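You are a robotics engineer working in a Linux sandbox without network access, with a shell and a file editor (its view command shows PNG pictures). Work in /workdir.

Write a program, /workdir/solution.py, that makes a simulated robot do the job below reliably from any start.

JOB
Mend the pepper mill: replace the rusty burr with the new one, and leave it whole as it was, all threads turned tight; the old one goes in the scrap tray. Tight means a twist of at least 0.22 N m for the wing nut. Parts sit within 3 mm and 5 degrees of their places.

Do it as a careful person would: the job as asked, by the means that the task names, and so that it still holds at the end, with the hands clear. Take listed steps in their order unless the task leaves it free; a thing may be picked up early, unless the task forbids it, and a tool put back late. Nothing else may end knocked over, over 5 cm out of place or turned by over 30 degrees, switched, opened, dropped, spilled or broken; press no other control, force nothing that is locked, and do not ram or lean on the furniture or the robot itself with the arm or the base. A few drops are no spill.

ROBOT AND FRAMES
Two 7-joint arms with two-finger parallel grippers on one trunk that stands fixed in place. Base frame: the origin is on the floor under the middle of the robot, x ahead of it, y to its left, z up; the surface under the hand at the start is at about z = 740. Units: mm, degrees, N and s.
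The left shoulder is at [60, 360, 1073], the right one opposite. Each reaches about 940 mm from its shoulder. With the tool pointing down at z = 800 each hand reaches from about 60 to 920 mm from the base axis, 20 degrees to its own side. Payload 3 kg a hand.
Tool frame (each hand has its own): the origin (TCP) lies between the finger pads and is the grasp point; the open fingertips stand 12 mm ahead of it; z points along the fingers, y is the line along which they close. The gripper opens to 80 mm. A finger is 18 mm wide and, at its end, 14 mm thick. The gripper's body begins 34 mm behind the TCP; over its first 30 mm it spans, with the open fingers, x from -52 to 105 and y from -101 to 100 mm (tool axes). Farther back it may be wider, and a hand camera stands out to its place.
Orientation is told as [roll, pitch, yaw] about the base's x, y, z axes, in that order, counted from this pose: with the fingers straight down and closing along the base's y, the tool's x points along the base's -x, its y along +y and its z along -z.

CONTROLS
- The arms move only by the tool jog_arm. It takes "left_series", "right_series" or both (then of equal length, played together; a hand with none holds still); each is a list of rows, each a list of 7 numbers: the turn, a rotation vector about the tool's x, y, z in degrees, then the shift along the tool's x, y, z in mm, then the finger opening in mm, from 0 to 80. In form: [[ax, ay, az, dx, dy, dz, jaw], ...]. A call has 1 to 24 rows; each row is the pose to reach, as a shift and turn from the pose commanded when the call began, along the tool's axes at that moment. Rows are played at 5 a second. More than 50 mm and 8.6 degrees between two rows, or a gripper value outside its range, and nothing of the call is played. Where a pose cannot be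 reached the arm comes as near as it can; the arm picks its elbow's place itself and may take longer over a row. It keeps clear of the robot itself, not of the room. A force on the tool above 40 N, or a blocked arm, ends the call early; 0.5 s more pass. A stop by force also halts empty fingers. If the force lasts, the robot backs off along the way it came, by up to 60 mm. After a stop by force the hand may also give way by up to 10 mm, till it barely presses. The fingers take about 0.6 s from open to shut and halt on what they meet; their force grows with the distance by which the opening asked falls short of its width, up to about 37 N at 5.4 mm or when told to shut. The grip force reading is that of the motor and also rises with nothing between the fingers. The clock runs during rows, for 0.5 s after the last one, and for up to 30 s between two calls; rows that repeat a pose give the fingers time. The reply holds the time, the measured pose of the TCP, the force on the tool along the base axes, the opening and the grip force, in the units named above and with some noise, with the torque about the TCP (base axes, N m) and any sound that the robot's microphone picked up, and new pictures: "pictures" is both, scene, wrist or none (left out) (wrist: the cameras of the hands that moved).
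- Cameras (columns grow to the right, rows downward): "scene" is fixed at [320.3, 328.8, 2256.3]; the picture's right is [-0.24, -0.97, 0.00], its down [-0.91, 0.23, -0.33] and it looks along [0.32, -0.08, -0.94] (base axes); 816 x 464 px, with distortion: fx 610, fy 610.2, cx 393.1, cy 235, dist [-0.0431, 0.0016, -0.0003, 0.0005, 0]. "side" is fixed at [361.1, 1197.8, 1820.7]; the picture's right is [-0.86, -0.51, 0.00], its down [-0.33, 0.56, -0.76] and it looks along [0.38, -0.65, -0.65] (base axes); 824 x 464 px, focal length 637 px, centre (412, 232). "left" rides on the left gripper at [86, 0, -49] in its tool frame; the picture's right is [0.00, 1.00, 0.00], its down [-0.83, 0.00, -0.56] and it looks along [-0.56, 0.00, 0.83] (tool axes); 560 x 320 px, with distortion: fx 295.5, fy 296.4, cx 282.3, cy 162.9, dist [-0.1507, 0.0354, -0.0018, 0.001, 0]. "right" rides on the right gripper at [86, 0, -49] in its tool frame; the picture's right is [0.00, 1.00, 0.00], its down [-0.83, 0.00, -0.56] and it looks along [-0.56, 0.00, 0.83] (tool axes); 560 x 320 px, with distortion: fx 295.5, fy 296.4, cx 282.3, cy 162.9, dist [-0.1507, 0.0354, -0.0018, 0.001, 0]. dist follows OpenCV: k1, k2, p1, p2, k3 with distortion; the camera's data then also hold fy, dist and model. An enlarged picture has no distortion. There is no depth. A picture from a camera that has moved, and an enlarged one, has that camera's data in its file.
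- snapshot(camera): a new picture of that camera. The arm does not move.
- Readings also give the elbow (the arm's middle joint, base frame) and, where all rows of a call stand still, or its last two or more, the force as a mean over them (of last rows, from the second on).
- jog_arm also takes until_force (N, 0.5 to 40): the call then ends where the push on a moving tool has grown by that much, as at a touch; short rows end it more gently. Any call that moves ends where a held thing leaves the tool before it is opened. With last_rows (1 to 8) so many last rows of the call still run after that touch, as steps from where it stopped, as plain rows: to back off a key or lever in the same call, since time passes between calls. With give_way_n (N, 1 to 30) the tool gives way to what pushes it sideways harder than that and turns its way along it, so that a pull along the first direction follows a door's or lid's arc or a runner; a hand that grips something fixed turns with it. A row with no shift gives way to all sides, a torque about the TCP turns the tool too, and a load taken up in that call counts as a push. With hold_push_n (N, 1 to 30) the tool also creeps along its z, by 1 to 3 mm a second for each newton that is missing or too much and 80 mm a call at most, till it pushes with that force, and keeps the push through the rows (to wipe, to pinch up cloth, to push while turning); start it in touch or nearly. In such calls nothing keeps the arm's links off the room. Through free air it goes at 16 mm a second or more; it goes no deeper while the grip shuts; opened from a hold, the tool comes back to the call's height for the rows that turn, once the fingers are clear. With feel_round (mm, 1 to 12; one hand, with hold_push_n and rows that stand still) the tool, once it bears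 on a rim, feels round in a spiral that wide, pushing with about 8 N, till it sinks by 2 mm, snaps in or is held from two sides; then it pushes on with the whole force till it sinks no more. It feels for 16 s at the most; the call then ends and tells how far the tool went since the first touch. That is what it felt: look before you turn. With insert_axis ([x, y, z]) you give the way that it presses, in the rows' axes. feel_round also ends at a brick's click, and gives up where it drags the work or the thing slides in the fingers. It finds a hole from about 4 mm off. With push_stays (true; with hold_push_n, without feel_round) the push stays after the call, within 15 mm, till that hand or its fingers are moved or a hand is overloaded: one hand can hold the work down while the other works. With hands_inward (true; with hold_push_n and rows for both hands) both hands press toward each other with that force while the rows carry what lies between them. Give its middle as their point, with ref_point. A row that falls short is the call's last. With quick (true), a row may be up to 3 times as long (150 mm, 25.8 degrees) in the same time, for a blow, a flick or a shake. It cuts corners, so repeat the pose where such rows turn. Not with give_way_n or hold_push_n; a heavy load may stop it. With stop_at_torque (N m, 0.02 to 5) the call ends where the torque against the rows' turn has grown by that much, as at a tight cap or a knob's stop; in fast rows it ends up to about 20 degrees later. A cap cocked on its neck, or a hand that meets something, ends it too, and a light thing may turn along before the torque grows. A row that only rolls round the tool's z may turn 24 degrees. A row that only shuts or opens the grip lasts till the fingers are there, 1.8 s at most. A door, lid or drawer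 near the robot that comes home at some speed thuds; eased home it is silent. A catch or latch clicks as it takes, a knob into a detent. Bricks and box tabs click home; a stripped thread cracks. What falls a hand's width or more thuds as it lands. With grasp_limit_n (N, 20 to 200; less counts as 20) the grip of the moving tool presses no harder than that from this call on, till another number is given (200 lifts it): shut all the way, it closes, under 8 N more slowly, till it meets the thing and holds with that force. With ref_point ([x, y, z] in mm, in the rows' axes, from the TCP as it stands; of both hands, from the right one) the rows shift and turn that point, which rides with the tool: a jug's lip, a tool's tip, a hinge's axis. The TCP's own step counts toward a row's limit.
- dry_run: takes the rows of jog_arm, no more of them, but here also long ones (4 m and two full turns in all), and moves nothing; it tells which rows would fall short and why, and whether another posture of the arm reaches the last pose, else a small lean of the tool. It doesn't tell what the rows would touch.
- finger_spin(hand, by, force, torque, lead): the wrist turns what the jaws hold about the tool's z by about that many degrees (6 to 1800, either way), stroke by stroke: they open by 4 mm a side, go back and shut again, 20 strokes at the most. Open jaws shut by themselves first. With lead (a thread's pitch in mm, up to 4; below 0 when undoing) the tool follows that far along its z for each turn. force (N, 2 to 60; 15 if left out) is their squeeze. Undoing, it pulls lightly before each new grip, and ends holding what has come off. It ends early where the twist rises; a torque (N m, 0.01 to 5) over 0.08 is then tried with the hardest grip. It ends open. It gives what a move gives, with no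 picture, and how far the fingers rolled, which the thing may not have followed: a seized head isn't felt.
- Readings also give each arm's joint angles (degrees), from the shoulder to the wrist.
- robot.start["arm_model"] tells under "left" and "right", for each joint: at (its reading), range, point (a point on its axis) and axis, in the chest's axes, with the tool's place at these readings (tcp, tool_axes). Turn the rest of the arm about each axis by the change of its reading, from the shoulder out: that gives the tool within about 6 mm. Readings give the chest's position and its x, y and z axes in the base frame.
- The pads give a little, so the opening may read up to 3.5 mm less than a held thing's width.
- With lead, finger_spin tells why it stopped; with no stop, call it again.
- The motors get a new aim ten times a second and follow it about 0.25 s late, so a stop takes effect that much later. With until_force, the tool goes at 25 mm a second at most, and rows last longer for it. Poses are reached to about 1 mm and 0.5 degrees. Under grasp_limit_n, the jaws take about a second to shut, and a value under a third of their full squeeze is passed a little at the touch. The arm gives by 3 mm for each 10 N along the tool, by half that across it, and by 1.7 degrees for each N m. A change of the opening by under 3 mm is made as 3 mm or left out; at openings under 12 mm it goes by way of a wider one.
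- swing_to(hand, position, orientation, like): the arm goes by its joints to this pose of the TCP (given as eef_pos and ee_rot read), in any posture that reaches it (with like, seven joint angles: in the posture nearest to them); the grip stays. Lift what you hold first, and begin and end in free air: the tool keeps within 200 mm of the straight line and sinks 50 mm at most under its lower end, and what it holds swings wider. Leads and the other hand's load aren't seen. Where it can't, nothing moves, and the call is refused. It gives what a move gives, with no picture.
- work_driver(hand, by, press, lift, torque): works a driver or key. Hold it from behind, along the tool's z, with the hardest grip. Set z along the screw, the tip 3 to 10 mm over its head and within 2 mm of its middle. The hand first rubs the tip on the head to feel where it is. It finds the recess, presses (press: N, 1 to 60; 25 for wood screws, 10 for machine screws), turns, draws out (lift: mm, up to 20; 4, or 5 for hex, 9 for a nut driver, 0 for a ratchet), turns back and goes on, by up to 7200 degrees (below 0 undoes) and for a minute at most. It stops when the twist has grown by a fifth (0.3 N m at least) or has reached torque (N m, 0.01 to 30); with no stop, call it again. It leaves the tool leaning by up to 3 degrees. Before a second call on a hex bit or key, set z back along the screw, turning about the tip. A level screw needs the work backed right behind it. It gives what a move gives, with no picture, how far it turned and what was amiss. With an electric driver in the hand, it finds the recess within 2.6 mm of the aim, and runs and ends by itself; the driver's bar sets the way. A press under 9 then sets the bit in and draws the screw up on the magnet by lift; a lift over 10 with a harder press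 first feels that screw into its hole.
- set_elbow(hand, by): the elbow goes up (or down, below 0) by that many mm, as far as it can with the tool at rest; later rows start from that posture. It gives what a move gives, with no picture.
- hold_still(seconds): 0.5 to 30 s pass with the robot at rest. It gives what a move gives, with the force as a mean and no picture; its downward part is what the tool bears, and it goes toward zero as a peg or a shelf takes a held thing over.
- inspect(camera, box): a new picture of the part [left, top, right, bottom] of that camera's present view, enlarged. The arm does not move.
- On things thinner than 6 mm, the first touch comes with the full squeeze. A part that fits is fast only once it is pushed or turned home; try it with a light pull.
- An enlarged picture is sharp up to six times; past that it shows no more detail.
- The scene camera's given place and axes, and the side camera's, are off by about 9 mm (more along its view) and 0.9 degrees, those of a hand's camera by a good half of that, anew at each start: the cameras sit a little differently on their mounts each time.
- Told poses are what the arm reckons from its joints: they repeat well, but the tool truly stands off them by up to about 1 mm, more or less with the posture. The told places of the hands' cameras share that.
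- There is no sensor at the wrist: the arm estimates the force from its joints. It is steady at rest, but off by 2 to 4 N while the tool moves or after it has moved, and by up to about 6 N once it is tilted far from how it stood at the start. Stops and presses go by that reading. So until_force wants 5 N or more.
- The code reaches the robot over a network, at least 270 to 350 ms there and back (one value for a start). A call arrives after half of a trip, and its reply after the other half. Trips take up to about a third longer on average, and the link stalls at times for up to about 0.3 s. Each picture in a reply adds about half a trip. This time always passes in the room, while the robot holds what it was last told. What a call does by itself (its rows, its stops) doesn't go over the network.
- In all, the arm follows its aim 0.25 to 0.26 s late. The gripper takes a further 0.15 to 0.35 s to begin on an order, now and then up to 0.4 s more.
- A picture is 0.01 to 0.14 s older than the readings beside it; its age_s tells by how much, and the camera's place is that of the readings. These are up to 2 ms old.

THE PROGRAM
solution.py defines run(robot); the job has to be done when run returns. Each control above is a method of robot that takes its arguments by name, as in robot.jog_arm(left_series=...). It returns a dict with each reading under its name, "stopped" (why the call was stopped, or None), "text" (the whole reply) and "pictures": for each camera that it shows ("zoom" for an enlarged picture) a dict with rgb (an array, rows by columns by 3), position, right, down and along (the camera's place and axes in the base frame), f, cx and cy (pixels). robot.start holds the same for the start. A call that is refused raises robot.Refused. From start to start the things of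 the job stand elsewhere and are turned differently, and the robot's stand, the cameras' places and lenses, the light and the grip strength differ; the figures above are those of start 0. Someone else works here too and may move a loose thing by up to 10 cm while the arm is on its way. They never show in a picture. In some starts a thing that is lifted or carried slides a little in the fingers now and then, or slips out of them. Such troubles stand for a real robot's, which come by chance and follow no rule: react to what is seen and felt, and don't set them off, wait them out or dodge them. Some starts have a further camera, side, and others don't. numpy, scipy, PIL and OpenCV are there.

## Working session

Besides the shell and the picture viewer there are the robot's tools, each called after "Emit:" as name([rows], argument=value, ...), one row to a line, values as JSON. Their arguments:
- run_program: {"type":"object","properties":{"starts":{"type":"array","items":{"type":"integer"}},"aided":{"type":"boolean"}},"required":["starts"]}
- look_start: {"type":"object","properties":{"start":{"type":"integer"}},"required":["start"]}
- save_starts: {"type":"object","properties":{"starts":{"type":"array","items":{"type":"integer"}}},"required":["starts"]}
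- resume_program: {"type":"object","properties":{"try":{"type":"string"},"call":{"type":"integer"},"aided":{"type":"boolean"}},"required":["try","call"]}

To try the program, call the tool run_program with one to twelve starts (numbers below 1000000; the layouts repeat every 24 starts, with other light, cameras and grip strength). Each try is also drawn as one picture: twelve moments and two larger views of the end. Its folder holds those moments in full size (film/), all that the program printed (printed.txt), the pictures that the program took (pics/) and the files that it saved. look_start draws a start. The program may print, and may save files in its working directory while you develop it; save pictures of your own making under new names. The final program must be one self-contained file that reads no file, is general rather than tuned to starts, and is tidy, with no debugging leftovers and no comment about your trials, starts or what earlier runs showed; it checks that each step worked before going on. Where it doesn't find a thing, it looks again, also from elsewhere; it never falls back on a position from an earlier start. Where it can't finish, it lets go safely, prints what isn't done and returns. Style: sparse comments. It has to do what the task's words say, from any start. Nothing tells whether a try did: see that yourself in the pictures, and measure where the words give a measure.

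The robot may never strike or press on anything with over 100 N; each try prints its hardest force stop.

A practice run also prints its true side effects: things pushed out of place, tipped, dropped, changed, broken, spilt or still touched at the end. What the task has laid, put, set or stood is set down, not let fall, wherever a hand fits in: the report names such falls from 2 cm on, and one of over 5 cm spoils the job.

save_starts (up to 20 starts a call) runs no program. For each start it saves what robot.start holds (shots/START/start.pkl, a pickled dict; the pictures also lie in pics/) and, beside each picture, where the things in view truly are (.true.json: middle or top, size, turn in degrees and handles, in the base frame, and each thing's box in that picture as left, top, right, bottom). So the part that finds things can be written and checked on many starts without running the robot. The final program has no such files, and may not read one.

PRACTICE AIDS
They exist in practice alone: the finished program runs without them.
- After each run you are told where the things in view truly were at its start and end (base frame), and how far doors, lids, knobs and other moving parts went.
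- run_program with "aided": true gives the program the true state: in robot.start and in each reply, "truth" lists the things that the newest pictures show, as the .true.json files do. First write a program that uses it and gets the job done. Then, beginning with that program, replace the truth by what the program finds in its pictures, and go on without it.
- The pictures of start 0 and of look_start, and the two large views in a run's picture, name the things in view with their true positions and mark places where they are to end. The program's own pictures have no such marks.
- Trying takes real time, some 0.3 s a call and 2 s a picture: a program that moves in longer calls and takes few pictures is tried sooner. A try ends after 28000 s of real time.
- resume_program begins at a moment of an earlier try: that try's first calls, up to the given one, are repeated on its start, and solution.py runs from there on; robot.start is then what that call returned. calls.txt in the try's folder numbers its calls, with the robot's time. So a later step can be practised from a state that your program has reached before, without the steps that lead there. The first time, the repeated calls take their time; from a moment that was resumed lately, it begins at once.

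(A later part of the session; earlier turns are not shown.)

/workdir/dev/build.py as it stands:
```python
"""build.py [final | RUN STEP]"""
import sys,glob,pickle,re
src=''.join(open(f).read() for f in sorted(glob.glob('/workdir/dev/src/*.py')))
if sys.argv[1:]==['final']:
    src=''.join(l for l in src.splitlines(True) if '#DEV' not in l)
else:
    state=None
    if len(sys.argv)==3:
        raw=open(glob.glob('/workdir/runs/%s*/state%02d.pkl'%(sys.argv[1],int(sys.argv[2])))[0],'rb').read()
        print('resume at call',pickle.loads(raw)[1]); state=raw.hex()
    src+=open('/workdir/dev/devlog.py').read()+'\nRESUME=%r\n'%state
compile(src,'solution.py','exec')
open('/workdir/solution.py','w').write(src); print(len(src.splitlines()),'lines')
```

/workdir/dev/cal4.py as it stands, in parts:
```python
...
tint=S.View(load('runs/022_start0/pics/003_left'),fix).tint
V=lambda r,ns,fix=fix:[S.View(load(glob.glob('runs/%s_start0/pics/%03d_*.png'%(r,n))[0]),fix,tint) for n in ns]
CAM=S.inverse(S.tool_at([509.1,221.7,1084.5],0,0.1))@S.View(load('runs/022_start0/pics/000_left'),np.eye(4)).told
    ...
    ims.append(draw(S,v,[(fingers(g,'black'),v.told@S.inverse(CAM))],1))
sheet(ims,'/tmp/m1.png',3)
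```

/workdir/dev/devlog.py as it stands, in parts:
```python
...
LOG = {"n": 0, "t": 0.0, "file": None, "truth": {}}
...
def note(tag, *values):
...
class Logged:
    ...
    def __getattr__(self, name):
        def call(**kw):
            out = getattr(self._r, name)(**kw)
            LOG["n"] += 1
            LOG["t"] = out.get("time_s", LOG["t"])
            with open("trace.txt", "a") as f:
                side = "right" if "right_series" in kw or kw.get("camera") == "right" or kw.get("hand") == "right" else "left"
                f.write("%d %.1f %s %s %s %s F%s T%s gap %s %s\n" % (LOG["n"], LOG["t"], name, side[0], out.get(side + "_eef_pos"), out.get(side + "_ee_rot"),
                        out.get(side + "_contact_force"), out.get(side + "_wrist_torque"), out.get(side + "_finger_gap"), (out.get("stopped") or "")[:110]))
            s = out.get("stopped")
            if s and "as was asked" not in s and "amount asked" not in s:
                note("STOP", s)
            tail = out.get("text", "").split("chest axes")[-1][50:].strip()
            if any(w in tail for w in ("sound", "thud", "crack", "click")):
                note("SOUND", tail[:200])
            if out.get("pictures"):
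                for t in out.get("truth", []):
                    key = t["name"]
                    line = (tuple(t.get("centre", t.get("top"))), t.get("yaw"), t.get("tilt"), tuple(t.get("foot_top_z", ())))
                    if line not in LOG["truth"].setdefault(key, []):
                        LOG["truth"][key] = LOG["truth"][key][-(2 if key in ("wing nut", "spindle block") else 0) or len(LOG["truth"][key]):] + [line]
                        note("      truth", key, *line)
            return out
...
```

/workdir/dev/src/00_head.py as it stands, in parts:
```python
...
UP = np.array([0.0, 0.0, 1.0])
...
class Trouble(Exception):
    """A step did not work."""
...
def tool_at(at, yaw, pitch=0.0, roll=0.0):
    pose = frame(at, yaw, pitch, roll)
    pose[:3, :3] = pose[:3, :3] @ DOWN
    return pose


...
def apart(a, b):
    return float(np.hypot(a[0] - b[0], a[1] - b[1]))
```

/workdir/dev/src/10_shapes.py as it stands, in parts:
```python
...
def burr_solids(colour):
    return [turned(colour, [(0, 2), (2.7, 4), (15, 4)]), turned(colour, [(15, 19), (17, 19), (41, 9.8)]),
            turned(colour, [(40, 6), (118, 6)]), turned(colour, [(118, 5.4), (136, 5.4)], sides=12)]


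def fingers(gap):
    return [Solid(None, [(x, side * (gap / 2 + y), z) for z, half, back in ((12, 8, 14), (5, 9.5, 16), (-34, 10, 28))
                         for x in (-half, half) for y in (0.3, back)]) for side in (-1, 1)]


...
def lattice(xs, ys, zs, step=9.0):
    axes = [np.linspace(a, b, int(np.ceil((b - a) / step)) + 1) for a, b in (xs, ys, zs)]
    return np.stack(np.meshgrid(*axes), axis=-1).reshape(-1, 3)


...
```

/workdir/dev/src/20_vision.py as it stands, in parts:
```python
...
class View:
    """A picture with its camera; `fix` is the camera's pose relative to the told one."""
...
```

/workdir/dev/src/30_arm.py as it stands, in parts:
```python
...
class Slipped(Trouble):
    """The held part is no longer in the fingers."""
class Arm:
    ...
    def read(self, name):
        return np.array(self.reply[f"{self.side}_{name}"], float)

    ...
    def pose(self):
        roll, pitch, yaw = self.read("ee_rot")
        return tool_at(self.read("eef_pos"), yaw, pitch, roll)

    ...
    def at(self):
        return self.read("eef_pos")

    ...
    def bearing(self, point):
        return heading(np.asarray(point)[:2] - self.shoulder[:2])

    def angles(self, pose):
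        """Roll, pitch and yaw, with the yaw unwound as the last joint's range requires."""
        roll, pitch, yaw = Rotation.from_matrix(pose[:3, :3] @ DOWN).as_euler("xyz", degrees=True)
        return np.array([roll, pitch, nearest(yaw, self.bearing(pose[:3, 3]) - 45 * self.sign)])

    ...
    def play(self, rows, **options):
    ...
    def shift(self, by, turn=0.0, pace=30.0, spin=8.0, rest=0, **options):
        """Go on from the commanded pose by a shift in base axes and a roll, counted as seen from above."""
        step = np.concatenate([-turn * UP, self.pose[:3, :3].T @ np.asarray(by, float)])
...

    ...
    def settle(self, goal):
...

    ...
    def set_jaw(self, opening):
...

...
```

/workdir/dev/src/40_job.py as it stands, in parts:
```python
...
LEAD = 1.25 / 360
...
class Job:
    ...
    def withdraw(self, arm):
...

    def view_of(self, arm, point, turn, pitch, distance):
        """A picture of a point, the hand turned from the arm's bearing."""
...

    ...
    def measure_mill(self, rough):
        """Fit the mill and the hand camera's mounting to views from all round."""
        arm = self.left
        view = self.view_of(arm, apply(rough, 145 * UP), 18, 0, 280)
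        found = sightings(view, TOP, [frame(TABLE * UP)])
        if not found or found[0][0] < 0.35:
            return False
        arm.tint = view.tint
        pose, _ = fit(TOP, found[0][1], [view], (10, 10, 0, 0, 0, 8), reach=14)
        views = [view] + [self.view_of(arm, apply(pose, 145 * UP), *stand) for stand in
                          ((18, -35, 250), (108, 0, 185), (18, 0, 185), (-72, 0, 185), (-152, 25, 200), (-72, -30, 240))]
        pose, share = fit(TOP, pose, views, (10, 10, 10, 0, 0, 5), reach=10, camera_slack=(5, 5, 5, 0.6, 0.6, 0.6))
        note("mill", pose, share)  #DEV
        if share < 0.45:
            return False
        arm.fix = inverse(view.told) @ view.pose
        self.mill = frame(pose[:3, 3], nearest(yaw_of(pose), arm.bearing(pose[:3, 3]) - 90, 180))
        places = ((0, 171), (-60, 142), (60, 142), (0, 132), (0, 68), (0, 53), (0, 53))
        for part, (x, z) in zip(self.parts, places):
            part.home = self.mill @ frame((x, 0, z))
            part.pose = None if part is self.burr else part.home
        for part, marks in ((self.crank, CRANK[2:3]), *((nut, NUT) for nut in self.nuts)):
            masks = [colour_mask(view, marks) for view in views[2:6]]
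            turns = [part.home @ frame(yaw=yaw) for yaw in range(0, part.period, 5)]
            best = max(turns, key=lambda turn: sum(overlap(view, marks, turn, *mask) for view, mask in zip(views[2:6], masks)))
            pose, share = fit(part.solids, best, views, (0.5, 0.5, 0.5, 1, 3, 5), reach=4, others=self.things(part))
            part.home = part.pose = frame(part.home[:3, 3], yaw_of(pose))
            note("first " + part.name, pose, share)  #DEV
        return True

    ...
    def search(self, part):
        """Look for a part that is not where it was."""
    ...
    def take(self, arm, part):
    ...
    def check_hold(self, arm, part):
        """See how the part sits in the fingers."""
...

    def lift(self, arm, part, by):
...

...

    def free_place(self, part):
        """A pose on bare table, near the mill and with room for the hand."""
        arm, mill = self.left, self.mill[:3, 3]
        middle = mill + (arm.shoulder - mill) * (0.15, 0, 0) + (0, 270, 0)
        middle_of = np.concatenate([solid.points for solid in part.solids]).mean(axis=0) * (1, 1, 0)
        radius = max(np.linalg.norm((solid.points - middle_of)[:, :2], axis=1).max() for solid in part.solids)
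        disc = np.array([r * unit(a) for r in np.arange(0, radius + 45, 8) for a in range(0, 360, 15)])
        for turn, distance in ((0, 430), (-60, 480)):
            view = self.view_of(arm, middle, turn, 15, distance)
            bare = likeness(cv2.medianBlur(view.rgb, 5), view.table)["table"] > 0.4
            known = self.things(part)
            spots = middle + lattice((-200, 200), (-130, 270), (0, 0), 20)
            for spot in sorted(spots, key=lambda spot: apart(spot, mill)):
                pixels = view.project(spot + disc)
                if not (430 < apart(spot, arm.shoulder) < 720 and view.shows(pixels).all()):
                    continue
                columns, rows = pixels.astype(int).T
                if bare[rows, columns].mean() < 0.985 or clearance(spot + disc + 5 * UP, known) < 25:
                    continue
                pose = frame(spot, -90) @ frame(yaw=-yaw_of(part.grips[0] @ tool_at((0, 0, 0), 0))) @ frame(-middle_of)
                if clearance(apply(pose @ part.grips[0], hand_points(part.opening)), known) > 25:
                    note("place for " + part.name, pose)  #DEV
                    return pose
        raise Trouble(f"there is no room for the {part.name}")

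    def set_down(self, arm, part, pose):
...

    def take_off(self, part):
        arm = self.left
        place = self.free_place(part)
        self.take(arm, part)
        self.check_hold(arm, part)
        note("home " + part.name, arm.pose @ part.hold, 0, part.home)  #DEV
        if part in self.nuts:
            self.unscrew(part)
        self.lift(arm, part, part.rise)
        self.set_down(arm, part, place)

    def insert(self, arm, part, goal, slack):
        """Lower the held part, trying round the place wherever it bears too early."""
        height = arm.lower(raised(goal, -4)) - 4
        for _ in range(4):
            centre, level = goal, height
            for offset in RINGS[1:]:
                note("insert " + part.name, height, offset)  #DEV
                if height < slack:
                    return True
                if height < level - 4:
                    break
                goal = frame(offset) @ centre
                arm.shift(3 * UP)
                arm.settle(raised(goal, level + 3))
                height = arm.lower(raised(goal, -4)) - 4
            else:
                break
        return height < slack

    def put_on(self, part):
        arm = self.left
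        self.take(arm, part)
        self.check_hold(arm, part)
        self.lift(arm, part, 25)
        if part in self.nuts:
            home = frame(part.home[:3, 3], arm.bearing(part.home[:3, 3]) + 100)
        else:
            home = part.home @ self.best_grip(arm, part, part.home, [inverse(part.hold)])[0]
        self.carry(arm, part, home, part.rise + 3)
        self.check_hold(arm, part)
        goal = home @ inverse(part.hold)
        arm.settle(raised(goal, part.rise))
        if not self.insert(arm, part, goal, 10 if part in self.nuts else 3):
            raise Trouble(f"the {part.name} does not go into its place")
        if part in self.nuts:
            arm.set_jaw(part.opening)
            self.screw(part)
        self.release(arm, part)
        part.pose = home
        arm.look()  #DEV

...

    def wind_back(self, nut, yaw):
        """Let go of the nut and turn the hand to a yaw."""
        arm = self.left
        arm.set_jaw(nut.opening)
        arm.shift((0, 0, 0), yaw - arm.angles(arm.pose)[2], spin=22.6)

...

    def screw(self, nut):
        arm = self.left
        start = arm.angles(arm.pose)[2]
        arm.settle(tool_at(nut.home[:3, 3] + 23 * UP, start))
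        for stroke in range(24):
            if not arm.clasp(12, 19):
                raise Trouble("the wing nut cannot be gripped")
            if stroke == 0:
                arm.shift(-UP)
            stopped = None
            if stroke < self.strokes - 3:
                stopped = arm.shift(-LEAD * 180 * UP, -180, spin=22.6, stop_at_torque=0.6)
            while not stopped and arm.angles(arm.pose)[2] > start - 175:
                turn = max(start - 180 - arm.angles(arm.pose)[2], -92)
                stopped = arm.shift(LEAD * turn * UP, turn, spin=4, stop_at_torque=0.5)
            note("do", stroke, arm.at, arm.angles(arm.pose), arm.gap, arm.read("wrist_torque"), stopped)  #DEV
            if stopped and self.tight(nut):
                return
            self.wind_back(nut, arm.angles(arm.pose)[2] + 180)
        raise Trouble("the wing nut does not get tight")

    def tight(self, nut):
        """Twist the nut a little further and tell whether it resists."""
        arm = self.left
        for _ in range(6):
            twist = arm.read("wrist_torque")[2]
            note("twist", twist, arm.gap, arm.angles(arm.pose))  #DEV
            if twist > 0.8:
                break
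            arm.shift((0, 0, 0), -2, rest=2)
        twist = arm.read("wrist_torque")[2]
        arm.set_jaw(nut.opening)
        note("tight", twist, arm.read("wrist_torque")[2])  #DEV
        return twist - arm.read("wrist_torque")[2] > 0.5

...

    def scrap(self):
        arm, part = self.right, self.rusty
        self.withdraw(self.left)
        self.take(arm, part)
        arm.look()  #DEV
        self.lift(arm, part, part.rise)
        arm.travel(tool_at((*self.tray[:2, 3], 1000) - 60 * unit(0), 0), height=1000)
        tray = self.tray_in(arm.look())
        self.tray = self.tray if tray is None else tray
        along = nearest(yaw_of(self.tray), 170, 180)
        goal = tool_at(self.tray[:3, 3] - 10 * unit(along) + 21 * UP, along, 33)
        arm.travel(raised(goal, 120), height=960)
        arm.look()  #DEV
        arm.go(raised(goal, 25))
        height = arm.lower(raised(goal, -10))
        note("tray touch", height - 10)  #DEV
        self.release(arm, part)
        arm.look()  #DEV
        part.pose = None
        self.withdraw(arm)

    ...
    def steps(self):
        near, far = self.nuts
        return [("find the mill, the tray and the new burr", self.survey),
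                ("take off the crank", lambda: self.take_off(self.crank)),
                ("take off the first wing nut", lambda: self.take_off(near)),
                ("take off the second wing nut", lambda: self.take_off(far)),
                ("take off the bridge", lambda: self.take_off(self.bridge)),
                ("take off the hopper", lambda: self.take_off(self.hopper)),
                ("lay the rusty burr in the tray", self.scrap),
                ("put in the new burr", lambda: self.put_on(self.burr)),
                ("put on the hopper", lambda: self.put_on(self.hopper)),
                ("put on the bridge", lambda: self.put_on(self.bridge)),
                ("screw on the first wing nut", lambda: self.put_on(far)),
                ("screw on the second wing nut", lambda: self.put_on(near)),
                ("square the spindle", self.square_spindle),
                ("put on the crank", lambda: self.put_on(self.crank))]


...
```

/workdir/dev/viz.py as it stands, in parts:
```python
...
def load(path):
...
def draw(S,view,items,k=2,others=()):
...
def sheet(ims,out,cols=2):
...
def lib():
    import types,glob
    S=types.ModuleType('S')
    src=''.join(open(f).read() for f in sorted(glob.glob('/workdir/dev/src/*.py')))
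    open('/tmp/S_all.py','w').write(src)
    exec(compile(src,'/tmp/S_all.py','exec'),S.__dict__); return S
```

```bash
cd /workdir; ls runs/024_start0; cat runs/024_start0/log.txt; tail -20 runs/024_start0/trace.txt
```

```text
calls.txt
film
film.png
log.txt
notes.pkl
pics
printed.txt
solution.py
state00.pkl
state01.pkl
state02.pkl
state03.pkl
trace.txt
   0    0.0 ===== 0 find the mill, the tray and the new burr
   3    5.2       truth burr (716.0, -80.0, 813.0) -107.00 0 (745.0, 881.0)
   3    5.2       truth green hopper (800.0, 120.0, 840.0) -90.00 0 (808.0, 872.0)
   3    5.2       truth red bridge (800.0, 120.0, 883.0) -90.00 0 (872.0, 894.0)
   3    5.2       truth crank (833.0, 101.0, 927.0) -30.00 3 (908.0, 947.0)
   3    5.2       truth wing nut (800.0, 180.0, 892.0) -90.00 0 (882.0, 903.0)
   3    5.2       truth wing nut (800.0, 60.0, 892.0) -90.00 0 (882.0, 903.0)
   3    5.2       truth rusty burr (800.0, 120.0, 861.0) -90.00 0 (793.0, 929.0)
   3    5.2       truth scrap tray (820.0, -195.0, 744.0) -90.00 None ()
   5   10.3       truth spindle block (716.0, -80.0, 750.0) -107.00 0 (740.0, 760.0)
   5   10.3       truth spindle block (950.0, -60.0, 750.0) -90.00 0 (740.0, 760.0)
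   8   14.8       truth scrap tray (820.0, -195.0, 754.0) -90.00 0 (740.0, 768.0)
  11   20.8       truth scrap tray (820.0, -195.0, 744.0) -90.00 None ()
  11   20.8       truth scrap tray (820.0, -195.0, 754.0) -90.00 0 (740.0, 768.0)
  13   25.5       truth scrap tray (820.0, -195.0, 744.0) -90.00 None ()
  13   25.5       truth scrap tray (820.0, -195.0, 754.0) -90.00 0 (740.0, 768.0)
  15   30.3       truth scrap tray (820.0, -195.0, 744.0) -90.00 None ()
  15   30.3       truth scrap tray (820.0, -195.0, 754.0) -90.00 0 (740.0, 768.0)
  17   34.8       truth scrap tray (820.0, -195.0, 744.0) -90.00 None ()
  17   34.8       truth scrap tray (820.0, -195.0, 754.0) -90.00 0 (740.0, 768.0)
  19   39.7       truth scrap tray (820.0, -195.0, 744.0) -90.00 None ()
  19   39.7       truth leaflet (1077.0, 543.0, 873.0) -87.00 0 (740.0, 1005.0)
  19   39.7 mill [799.7 119.5 740.8 | 0.0 0.0 89.9] 0.73
  19   39.7 first crank [799.5 119.4 912.8 | 0.1 2.7 -30.0] 0.85
  19   39.7 first wing nut [799.8 179.5 882.5 | 0.3 -1.0 -90.3] 0.70
  19   39.7 first wing nut [799.6 59.4 882.5 | -0.0 0.3 -90.2] 0.68
  22   46.7       truth scrap tray (820.0, -195.0, 754.0) -90.00 0 (740.0, 768.0)
  22   46.7 tray [824.0 -189.1 740.0 | 0.0 0.0 0.2] 0.74 0.89
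  27   56.6       truth scrap tray (820.0, -195.0, 744.0) -90.00 None ()
  27   56.6       truth scrap tray (820.0, -195.0, 754.0) -90.00 0 (740.0, 768.0)
  27   56.6 block [951.5 -61.4 740.0 | 0.0 0.0 88.9] 0.93 0.76 0.76
  27   56.6 block [951.5 -61.4 740.0 | 0.0 0.0 178.9] 0.93 0.76 0.76
  27   56.6 block [716.4 -80.6 740.0 | 0.0 0.0 73.6] 0.90 0.59 0.06
  27   56.6 ===== 1 take off the crank
  30   62.0       truth scrap tray (820.0, -195.0, 744.0) -90.00 None ()
  30   62.0 place for crank [768.7 308.0 740.8 | 0.0 0.0 90.0]
  33   70.9       truth scrap tray (820.0, -195.0, 754.0) -90.00 0 (740.0, 768.0)
  33   70.9 sighted crank [798.8 120.2 911.8 | 0.0 0.0 -30.0] 0.89 [799.7 119.5 911.8 | 0.0 0.0 -30.0]
  41   83.6 clasp crank 23.70 T[799.0 120.2 924.9 | 0.4 0.0 149.9] T[798.8 120.2 925.3 | 0.0 0.0 150.0]
  42   84.6       truth scrap tray (820.0, -195.0, 744.0) -90.00 None ()
  42   84.6       truth scrap tray (820.0, -195.0, 754.0) -90.00 0 (740.0, 768.0)
  42   84.6 hold crank T[1.0 -0.1 12.0 | -0.1 3.0 -179.8] 0.78 T[0.0 0.0 13.5 | 0.0 0.0 180.0] hold
  42   84.6 home crank [799.9 119.7 912.9 | -0.3 3.0 -30.3] 0 [799.7 119.5 911.8 | 0.0 0.0 -30.0]
  46   93.7       truth crank (769.0, 345.0, 797.0) 91.00 0 (779.0, 814.0)
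  46   93.7       truth rusty burr (799.0, 120.0, 861.0) -90.00 0 (793.0, 929.0)
  46   93.7       truth scrap tray (820.0, -195.0, 744.0) -90.00 None ()
  46   93.7 hold crank T[0.8 -0.0 11.7 | -0.1 3.1 -179.7] 0.98 T[1.0 -0.1 12.0 | -0.1 3.0 -179.8] hold
  49   99.3 set down crank 0.35
  52  103.8 ===== 2 take off the first wing nut
  55  110.3       truth crank (769.0, 346.0, 757.0) 91.00 0 (740.0, 774.0)
  55  110.3 place for wing nut [648.7 259.5 740.8 | 0.0 0.0 -90.0]
  58  116.2       truth scrap tray (820.0, -195.0, 754.0) -90.00 0 (740.0, 768.0)
  58  116.2 sighted wing nut [800.1 180.1 882.8 | 0.0 0.0 -89.5] 0.63 [799.7 179.5 882.8 | 0.0 0.0 -90.3]
  63  125.0 clasp wing nut 15.20 T[799.7 179.9 899.0 | 0.0 -0.1 -89.5] T[800.1 180.1 898.8 | 0.0 0.0 -89.5]
  64  126.0       truth scrap tray (820.0, -195.0, 744.0) -90.00 None ()
  64  126.0       truth scrap tray (820.0, -195.0, 754.0) -90.00 0 (740.0, 768.0)
  64  126.0 hold wing nut T[-0.1 -0.0 16.5 | -0.0 0.6 0.9] 0.78 T[0.0 0.0 16.0 | 0.0 0.0 0.0] hold
  64  126.0 home wing nut [799.7 179.8 882.5 | 0.0 0.5 -90.4] 0 [799.7 179.5 882.8 | 0.0 0.0 -90.3]
  66  129.9 undo 0 0.00 [799.7 179.9 899.7] 15.20
  72  141.0 undo 1 0.00 [799.7 179.5 900.7] 15.20
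  78  152.1 undo 2 0.00 [799.7 179.5 901.2] 15.20
  84  162.5 undo 3 0.10 [799.5 180.  901.2] 15.20
  90  173.1 undo 4 0.00 [799.8 180.2 902.4] 15.20
  96  184.1 undo 5 0.00 [799.8 179.7 902.4] 15.20
 102  194.8 undo 6 0.00 [799.6 179.5 903.5] 15.20
 108  205.5 undo 7 0.00 [799.8 179.7 904. ] 15.20
 114  216.3 undo 8 0.00 [799.7 179.5 904.7] 15.20
 120  227.1 undo 9 0.00 [799.9 179.9 904.7] 15.50
 126  237.8 undo 10 0.00 [799.7 179.6 905.6] 15.20
 132  248.8 undo 11 0.00 [799.6 180.  905.8] 15.20
 138  259.8 undo 12 3.40 [800.  179.8 910.4] 15.20
 144  271.9       truth wing nut (648.0, 259.0, 790.0) -98.00 0 (779.0, 800.0)
 144  271.9       truth scrap tray (820.0, -195.0, 744.0) -90.00 None ()
 144  271.9 hold wing nut T[0.1 -0.0 17.4 | -0.0 0.8 2.0] 0.67 T[-0.1 -0.0 16.5 | -0.0 0.6 0.9] hold
 147  277.4 set down wing nut -0.02
 150  281.9 ===== 3 take off the second wing nut
 153  288.4       truth wing nut (649.0, 259.0, 750.0) -97.00 0 (740.0, 761.0)
 153  288.4 place for wing nut [548.7 259.5 740.8 | 0.0 0.0 -90.0]
 156  294.4       truth scrap tray (820.0, -195.0, 754.0) -90.00 0 (740.0, 768.0)
 156  294.4 sighted wing nut [799.9 59.9 882.8 | 0.0 0.0 -90.8] 0.61 [799.6 59.5 882.8 | 0.0 0.0 -90.2]
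 163  306.0 clasp wing nut 15.20 T[799.6 60.0 898.7 | -0.1 0.0 -90.8] T[799.9 59.9 898.8 | 0.0 0.0 -90.8]
 164  307.0       truth scrap tray (820.0, -195.0, 744.0) -90.00 None ()
 164  307.0       truth scrap tray (820.0, -195.0, 754.0) -90.00 0 (740.0, 768.0)
 164  307.0 hold wing nut T[0.0 0.0 16.0 | 0.0 0.0 0.0] 0.00 T[0.0 0.0 16.0 | 0.0 0.0 0.0] hold
 164  307.0 home wing nut [799.6 60.0 882.7 | -0.1 0.0 -90.8] 0 [799.6 59.5 882.8 | 0.0 0.0 -90.2]
 166  310.9 undo 0 0.00 [799.6  59.9 899.4] 15.20
 172  321.9 undo 1 0.00 [799.7  59.7 899.5] 15.50
 178  332.6 undo 2 0.00 [799.7  59.1 900.1] 15.50
 184  343.1 undo 3 0.00 [799.6  59.2 901.1] 15.50
 190  353.6 undo 4 0.00 [799.6  59.1 901.8] 15.20
 196  364.2 undo 5 0.00 [799.6  59.6 902.4] 15.50
 202  374.9 undo 6 0.00 [799.7  59.8 903. ] 15.50
 208  386.2 undo 7 0.00 [799.6  59.  903.7] 15.20
 214  396.8 undo 8 0.00 [799.7  59.8 904. ] 15.50
 220  407.9 undo 9 0.10 [799.5  59.3 905. ] 15.20
 226  418.6 undo 10 0.00 [799.6  59.2 905.3] 15.50
 232  429.6 undo 11 0.00 [799.5  59.5 905.8] 15.50
 238  440.0 undo 12 3.90 [800.2  60.4 910.6] 15.50
 242  447.5 STOP stopped in row 4 (left hand): the held thing left the tool; the commanded pose is now the measured one
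 242  447.5 SOUND 001, 1.0]]
heard: thud
stopped in row 4 (left hand): the held thing left the tool; the commanded pose is now the measured one
 244  450.3       truth wing nut (653.0, 176.0, 750.0) -21.00 0 (740.0, 761.0)
 244  450.3       truth scrap tray (820.0, -195.0, 744.0) -90.00 None ()
226 418.6 jog_arm l [799.6, 59.2, 905.3] [0.1, 0.3, 77.8] F[2.3, -2.3, -5.8] T[-0.16, 0.1, 0.22] gap 15.5 
227 419.6 jog_arm l [799.6, 59.2, 905.3] [0.0, 0.3, 77.8] F[0.5, -1.8, -0.4] T[-0.13, 0.17, 0.24] gap 15.5 
228 421.3 jog_arm l [800.0, 60.9, 905.4] [0.0, 0.3, 77.8] F[0.8, 0.4, 0.3] T[0.07, 0.0, 0.2] gap 44.4 
229 423.8 jog_arm l [799.7, 61.2, 905.6] [0.0, -0.3, -102.4] F[-1.1, 1.6, -0.2] T[-0.16, -0.05, 0.05] gap 44.4 
230 425.9 jog_arm l [799.7, 60.6, 905.2] [-0.1, -0.2, -102.1] F[-1.8, 0.4, 0.0] T[0.07, 0.2, -0.03] gap 15.5 
231 428.4 jog_arm l [799.5, 59.5, 905.8] [0.0, 0.3, 78.1] F[-1.1, -0.4, 0.1] T[0.04, -0.14, -0.12] gap 15.5 
232 429.6 jog_arm l [799.5, 59.5, 905.8] [0.1, 0.3, 78.1] F[0.8, -2.1, -5.2] T[0.01, -0.2, -0.06] gap 15.5 
233 430.7 jog_arm l [799.5, 59.5, 905.8] [0.0, 0.3, 78.1] F[-1.4, -1.2, 0.0] T[0.02, -0.16, -0.07] gap 15.5 
234 432.2 jog_arm l [800.0, 60.5, 905.6] [0.0, 0.3, 78.1] F[-0.8, 0.7, -0.8] T[0.09, -0.16, -0.09] gap 44.4 
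235 434.7 jog_arm l [799.9, 60.1, 905.4] [0.0, 0.1, -102.4] F[1.3, -0.2, -0.1] T[-0.06, 0.14, -0.03] gap 44.4 
236 436.3 jog_arm l [799.9, 60.2, 905.5] [0.0, 0.1, -102.0] F[1.5, -0.6, 0.3] T[-0.04, 0.17, -0.06] gap 15.5 
237 438.8 jog_arm l [799.6, 60.2, 906.7] [-0.1, 0.1, 78.1] F[0.5, -2.4, 0.1] T[0.08, 0.19, 0.11] gap 15.5 
238 440.0 jog_arm l [800.2, 60.4, 910.6] [-0.1, 0.0, 78.0] F[0.0, 0.8, -2.6] T[0.07, -0.04, -0.09] gap 15.5 
239 441.4 jog_arm l [799.9, 60.5, 931.1] [-0.1, 0.1, 78.0] F[0.5, -0.5, -0.4] T[0.08, 0.01, -0.03] gap 15.5 
240 442.6 jog_arm l [796.3, 62.1, 961.6] [-0.1, 0.0, 77.9] F[0.5, 0.3, -0.7] T[-0.04, -0.06, 0.04] gap 15.5 
241 445.9 jog_arm l [672.4, 160.6, 961.4] [-0.4, 0.2, -5.8] F[1.3, -2.1, -1.2] T[0.28, 0.12, 0.0] gap 15.5 
242 447.5 jog_arm l [637.7, 188.2, 962.0] [0.1, -0.1, -29.6] F[0.7, 0.1, -0.9] T[0.01, 0.22, -0.01] gap 0.0 stopped in row 4 (left hand): the held thing left the tool; the commanded pose is now the measured one
243 449.2 hold_still l [637.6, 187.8, 962.1] [0.1, -0.1, -29.5] F[0.8, -1.1, -1.1] T[0.22, 0.06, -0.11] gap 0.0 
244 450.3 jog_arm l [637.6, 187.8, 962.1] [0.1, -0.1, -29.5] F[0.8, -1.1, -1.0] T[0.19, 0.06, -0.11] gap 0.0 
245 450.3 snapshot l None None FNone TNone gap None 
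```

```bash
cd /workdir; cat > dev/over.py <<'E'
"""over.py RUN [pattern|numbers...] -> /tmp/m1.png with model outlines"""
import sys,glob,pickle,re; sys.path.insert(0,'/workdir/dev')
from viz import *; S=lib()
def notes(run):
    out=[]
    with open(run+'/notes.pkl','rb') as f:
        while True:
            try: out.append(pickle.load(f))
            except EOFError: return out
def trace(run):
    T={}
    for l in open(run+'/trace.txt'):
        m=re.match(r'(\d+) \S+ \S+ (\w) (\[.*?\]) (\[.*?\]) .* gap (\S+)',l)
        if m: T[int(m[1])]=(eval(m[3]),eval(m[4]),float(m[5]))
    return T
SOL={'crank':S.CRANK,'nut':S.NUT,'bridge':S.BRIDGE,'hopper':S.HOPPER,'rusty':S.burr_solids('rust'),'new burr':S.burr_solids('steel'),'block':S.STOCK,'tray':S.TRAY}
def getview(run,n):
    st=pickle.load(open(sorted(glob.glob(run+'/state*.pkl'))[-1],'rb'))
    f=[f for f in glob.glob(run+'/pics/%03d_*.png'%n)][0]
    side=f.split('_')[-1][:-4]
    if side not in('left','right'): return S.View(load(f),np.eye(4)),None
    a=st[4][side=='right']; v=S.View(load(f),a['fix'],a['tint'])
    p,r,g=trace(run)[n]; tool=S.tool_at(p,r[2],r[1],r[0]); v.fingers=[(S.fingers(g),tool)]
    return v,tool
if __name__=='__main__':
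    run=glob.glob('/workdir/runs/'+sys.argv[1]+'*')[0]; ims=[]; N=notes(run)
    want=[int(a) for a in sys.argv[2:] if a.isdigit()] or sorted({n for n,t,v in N if re.search(sys.argv[2],t) and glob.glob(run+'/pics/%03d_*.png'%n)})
    for n in want:
        v,tool=getview(run,n); items=[]
        for k,t,vals in N:
            sol=[SOL[x] for x in SOL if x in t]
            if k==n and sol and 'truth' not in t and not t.startswith(('home','place')) and vals and getattr(vals[0],'shape',0)==(4,4):
                items.append((sol[0],tool@vals[0] if t.startswith('hold') else vals[0]))
        im=draw(S,v,items,1 if len(want)>4 else 1.5); cv2.putText(im,str(n),(3,14),0,0.5,(255,255,0),1); ims.append(im)
    sheet(ims,'/tmp/m1.png',3 if len(want)>4 else 2)
E
python dev/over.py 024 30 33 42 46 58 64 144 156 164
```

```text
Traceback (most recent call last):
  File "/workdir/dev/over.py", line 29, in <module>
    v,tool=getview(run,n); items=[]
           ~~~~~~~^^^^^^^
  File "/workdir/dev/over.py", line 19, in getview
    f=[f for f in glob.glob(run+'/pics/%03d_*.png'%n)][0]
      ~~~~~~~~~~~~~~~~~~~~~~~~~~~~~~~~~~~~~~~~~~~~~~~~^^^
IndexError: list index out of range
```

View /tmp/m1.png

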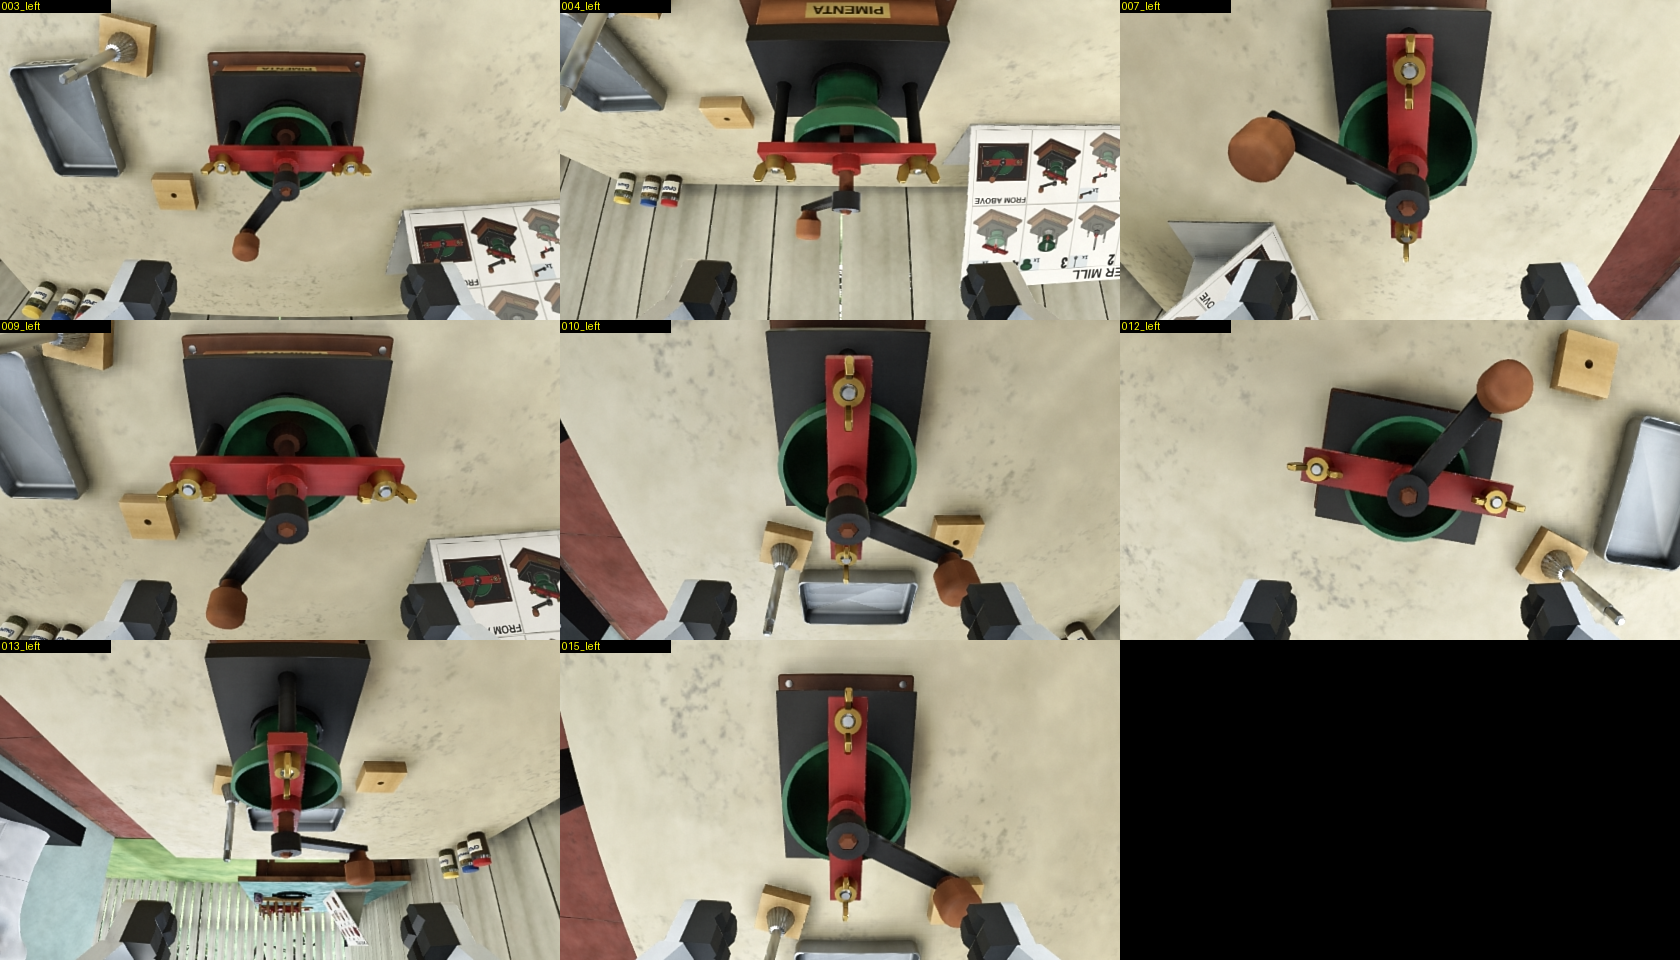

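```bash
cd /workdir; ls runs/024_start0/pics/*.png | xargs -n1 basename | tr '\n' ' '; head -8 runs/024_start0/calls.txt; tail -3 runs/024_start0/calls.txt
```

```text
000_left.png 000_right.png 000_scene.png 000_side.png 004_scene.png 006_left.png 010_left.png 014_left.png 016_left.png 019_left.png 022_left.png 024_left.png 029_right.png 035_left.png 039_left.png 043_left.png 055_left.png 060_left.png 072_left.png 075_left.png 083_left.png 177_left.png 187_left.png 190_left.png 199_left.png 286_left.png 287_scene.png 1 2.5 s jog_arm
2 5.2 s jog_arm
3 5.5 s snapshot
4 9.3 s jog_arm
5 10.3 s jog_arm
6 12.6 s jog_arm
7 13.7 s jog_arm
8 14.8 s jog_arm
243 449.2 s hold_still
244 450.3 s jog_arm
245 450.8 s snapshot
```

```bash
cd /workdir; df -h /workdir | tail -1; du -sh runs/024_start0; python - <<'E'
p='/workdir/dev/devlog.py'; s=open(p).read()
s=s.replace('''            if out.get("pictures"):
''','''            if out.get("pictures"):
                open("picorder.txt", "a").write("%d\\n" % LOG["n"] * len(out["pictures"]))
''')
open(p,'w').write(s)
p='/workdir/dev/over.py'; s=open(p).read()
s=s.replace('''    f=[f for f in glob.glob(run+'/pics/%03d_*.png'%n)][0]
''','''    f=pics(run)[n]
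''').replace('''def getview(''','''def pics(run):
    ns=[int(x) for x in open(run+'/picorder.txt').read().split()]
    fs=sorted(glob.glob(run+'/pics/*.png'),key=lambda f:int(f.split('/')[-1].split('_')[0]))
    return dict(zip(ns,fs[-len(ns):]))
def getview(''').replace("and glob.glob(run+'/pics/%03d_*.png'%n)})","and n in pics(run)})")
open(p,'w').write(s)
E
echo 3 5 8 11 13 15 17 19 22 27 30 33 42 46 55 58 64 144 153 156 164 244 245 > runs/024_start0/picorder.txt
python dev/over.py 024 30 33 42 46 58 64 144 156 164
```

```text
/dev/vda        252G  1.8G   80G   3% /
12M	runs/024_start0
```

View /tmp/m1.png

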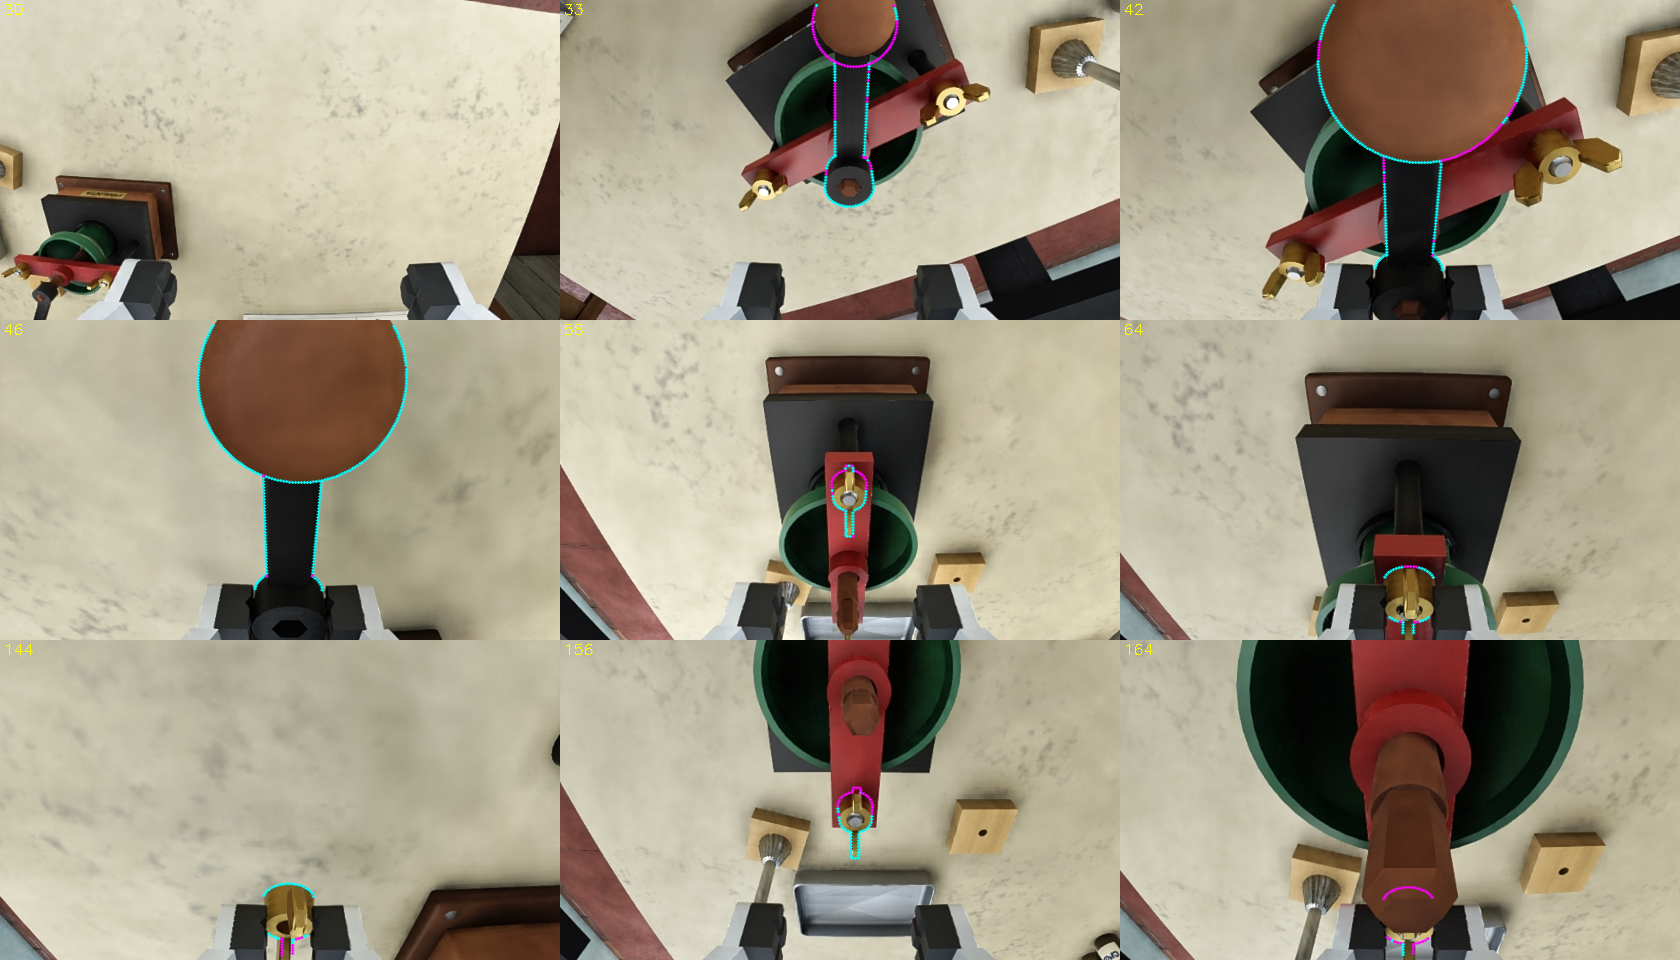

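```bash
cd /workdir; python - <<'E'
p='/workdir/dev/src/40_job.py'; s=open(p).read()
def rep(a,b):
    global s
    assert s.count(a)==1,(s.count(a),a)
    s=s.replace(a,b)
def between(a,b,new):
    global s
    i=s.index(a); j=s.index(b,i); s=s[:i]+new+s[j:]
between('    def take_off(self, part):','    def insert(','''    def handle(self, arm, part, deliver):
        """Take a part and deliver it, taking it up again wherever it slips away."""
        for _ in range(6):
            try:
                self.take(arm, part)
                return deliver(part)
            except Slipped:
                part.pose, part.arm = part.now, None
                note("SLIPPED " + part.name, part.pose)  #DEV
                self.robot.snapshot(camera="scene")  #DEV
                arm.set_jaw(part.opening)
                self.search(part)
        raise Trouble(f"the {part.name} keeps slipping away")

    def take_off(self, part, beside):
        arm, place = self.left, self.free_place(part, self.mill[:3, 3] + (*beside, 0))

        def park(part):
            mounted = apart(part.pose[:3, 3], part.home[:3, 3]) < 5
            if mounted and part in self.nuts:
                self.unscrew(part)
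            else:
                self.check_hold(arm, part)
                note("home " + part.name, arm.pose @ part.hold, 0, part.home)  #DEV
            self.lift(arm, part, part.rise if mounted else 25)
            self.set_down(arm, part, place)

        self.handle(arm, part, park)

''')
rep('''    def put_on(self, part):
        arm = self.left
        self.take(arm, part)
''','''    def put_on(self, part):
        self.handle(self.left, part, self.mount)

    def mount(self, part):
        arm = self.left
''')
rep('def free_place(self, part):','def free_place(self, part, wish):')
rep('''        arm, mill = self.left, self.mill[:3, 3]
        middle = mill + (arm.shoulder - mill) * (0.15, 0, 0) + (0, 270, 0)
''','''        arm = self.left
''')
rep('self.view_of(arm, middle, turn, 15, distance)','self.view_of(arm, wish, turn, 15, distance)')
rep('spots = middle + lattice((-200, 200), (-130, 270), (0, 0), 20)','spots = wish + lattice((-200, 200), (-200, 200), (0, 0), 20)')
rep('apart(spot, mill)):','apart(spot, wish)):')
rep('430 < apart(spot, arm.shoulder) < 720','430 < apart(spot, arm.shoulder) < 740')
rep('self.take_off(self.crank)','self.take_off(self.crank, (-40, 350))')
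rep('self.take_off(near)','self.take_off(near, (-170, 350))')
rep('self.take_off(far)','self.take_off(far, (-170, 260))')
rep('self.take_off(self.bridge)','self.take_off(self.bridge, (-50, 220))')
rep('self.take_off(self.hopper)','self.take_off(self.hopper, (-170, 140))')
between('    def wind_back(','    def screw(','''    def wind_back(self, nut, turn, rise=0.0):
        """Let go of the nut and turn the hand half round."""
        self.left.width = None
        self.left.play([[0, 0, 0, 0, 0, -rise, 0], [0, 0, 0, 0, 0, -rise, nut.opening]]
                       + [[0, 0, -turn * k / 8, 0, 0, -rise, nut.opening] for k in range(1, 9)])

    def stroke(self, turn, after=(), **options):
        """Grip the nut and turn it along its thread."""
        arm = self.left
        rows = [[0, 0, -turn * k / 8, 0, 0, -LEAD * turn * k / 8, 0] for k in range(9)]
        stopped = arm.play(rows + [np.add(rows[-1], (0, 0, 0, 0, 0, -rise, 0)) for rise in after], **options)
        if not 11 < arm.gap < 24:
            raise Slipped("the wing nut is not in the fingers")
        return stopped

    def unscrew(self, nut):
        arm = self.left
        turn = np.clip(arm.bearing(arm.at) + 100 - arm.angles(arm.pose)[2], 0, 188)
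        for stroke in range(24):
            level = arm.at[2] + LEAD * turn
            self.stroke(turn, after=(4.5, 4.5))
            note("undo", stroke, arm.at[2] - level, arm.at, arm.gap)  #DEV
            if arm.at[2] - level > 2.8:
                arm.width, self.strokes = arm.gap, stroke
                return
            turn = 180
            self.wind_back(nut, -turn, -4.5)
        raise Trouble("the wing nut does not come off")

''')
between('    def screw(','    def tight(','''    def screw(self, nut):
        arm = self.left
        start = arm.angles(arm.pose)[2]
        arm.settle(tool_at(nut.home[:3, 3] + 23 * UP, start))
        arm.set_jaw(0)
        arm.shift(-UP)
        for stroke in range(24):
            if stroke < self.strokes - 2:
                stopped = self.stroke(-180, stop_at_torque=0.7)
            else:
                arm.set_jaw(0)
                stopped = None
                while not stopped and arm.angles(arm.pose)[2] > start - 175:
                    turn = max(start - 180 - arm.angles(arm.pose)[2], -92)
                    stopped = arm.shift(LEAD * turn * UP, turn, spin=4, stop_at_torque=0.5)
            note("do", stroke, arm.at, arm.angles(arm.pose), arm.gap, arm.read("wrist_torque"), stopped)  #DEV
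            if stopped and self.tight(nut):
                return
            if arm.angles(arm.pose)[2] < start - 170:
                self.wind_back(nut, 180)
        raise Trouble("the wing nut does not get tight")

''')
rep('''    def scrap(self):
        arm, part = self.right, self.rusty
        self.withdraw(self.left)
        self.take(arm, part)
''','''    def scrap(self):
        self.withdraw(self.left)
        self.handle(self.right, self.rusty, self.lay_in_tray)
        self.withdraw(self.right)

    def lay_in_tray(self, part):
        arm = self.right
''')
rep('''        part.pose = None
        self.withdraw(arm)
''','''        part.pose = None
''')
open(p,'w').write(s)
p='/workdir/dev/devlog.py'; s=open(p).read()
rep('''                    key = t["name"]
''','''                    key = t["name"]
                    if "top" in t or key == "leaflet":
                        continue
''')
open(p,'w').write(s)
E
python dev/build.py 024 1
```

```text
resume at call 27
1166 lines
```

Emit:
resume_program(try="024_start0", call=27, aided=true)

```text
start 0: the program ran to its end; ended at 510 s after 208 calls; force stops 0; side effects: none; picture: runs/025_start0/film.png
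truly, at the start (base frame, mm): burr middle [716.0, -80.0, 813.0], turned -107.0 degrees; green hopper middle [800.0, 120.0, 840.0], turned -90.0 degrees; red bridge middle [800.0, 120.0, 883.0], turned -90.0 degrees; crank middle [833.0, 101.0, 927.0], turned -30.0 degrees; wing nut middle [800.0, 180.0, 892.0], turned -90.0 degrees; wing nut middle [800.0, 60.0, 892.0], turned -90.0 degrees; rusty burr middle [800.0, 120.0, 861.0], turned -90.0 degrees; scrap tray top [820.0, -195.0, 744.0], turned -90.0 degrees; spindle block middle [716.0, -80.0, 750.0], turned -107.0 degrees; scrap tray middle [820.0, -195.0, 754.0], turned -90.0 degrees
truly, at the end (base frame, mm): burr middle [716.0, -80.0, 813.0], turned -107.0 degrees; green hopper middle [800.0, 120.0, 840.0], turned -90.0 degrees; red bridge middle [590.0, 181.0, 751.0], turned -90.0 degrees; crank middle [760.0, 456.0, 757.0], turned 90.0 degrees; wing nut middle [630.0, 449.0, 750.0], turned -84.0 degrees; wing nut middle [630.0, 340.0, 750.0], turned 88.0 degrees; rusty burr middle [800.0, 120.0, 861.0], turned -89.0 degrees; scrap tray top [820.0, -195.0, 744.0], turned -90.0 degrees
Stopped: there is no room for the hopper. Not done: take off the hopper; lay the rusty burr in the tray; put in the new burr; put on the hopper; put on the bridge; screw on the first wing nut; screw on the second wing nut; square the spindle; put on the crank.
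```

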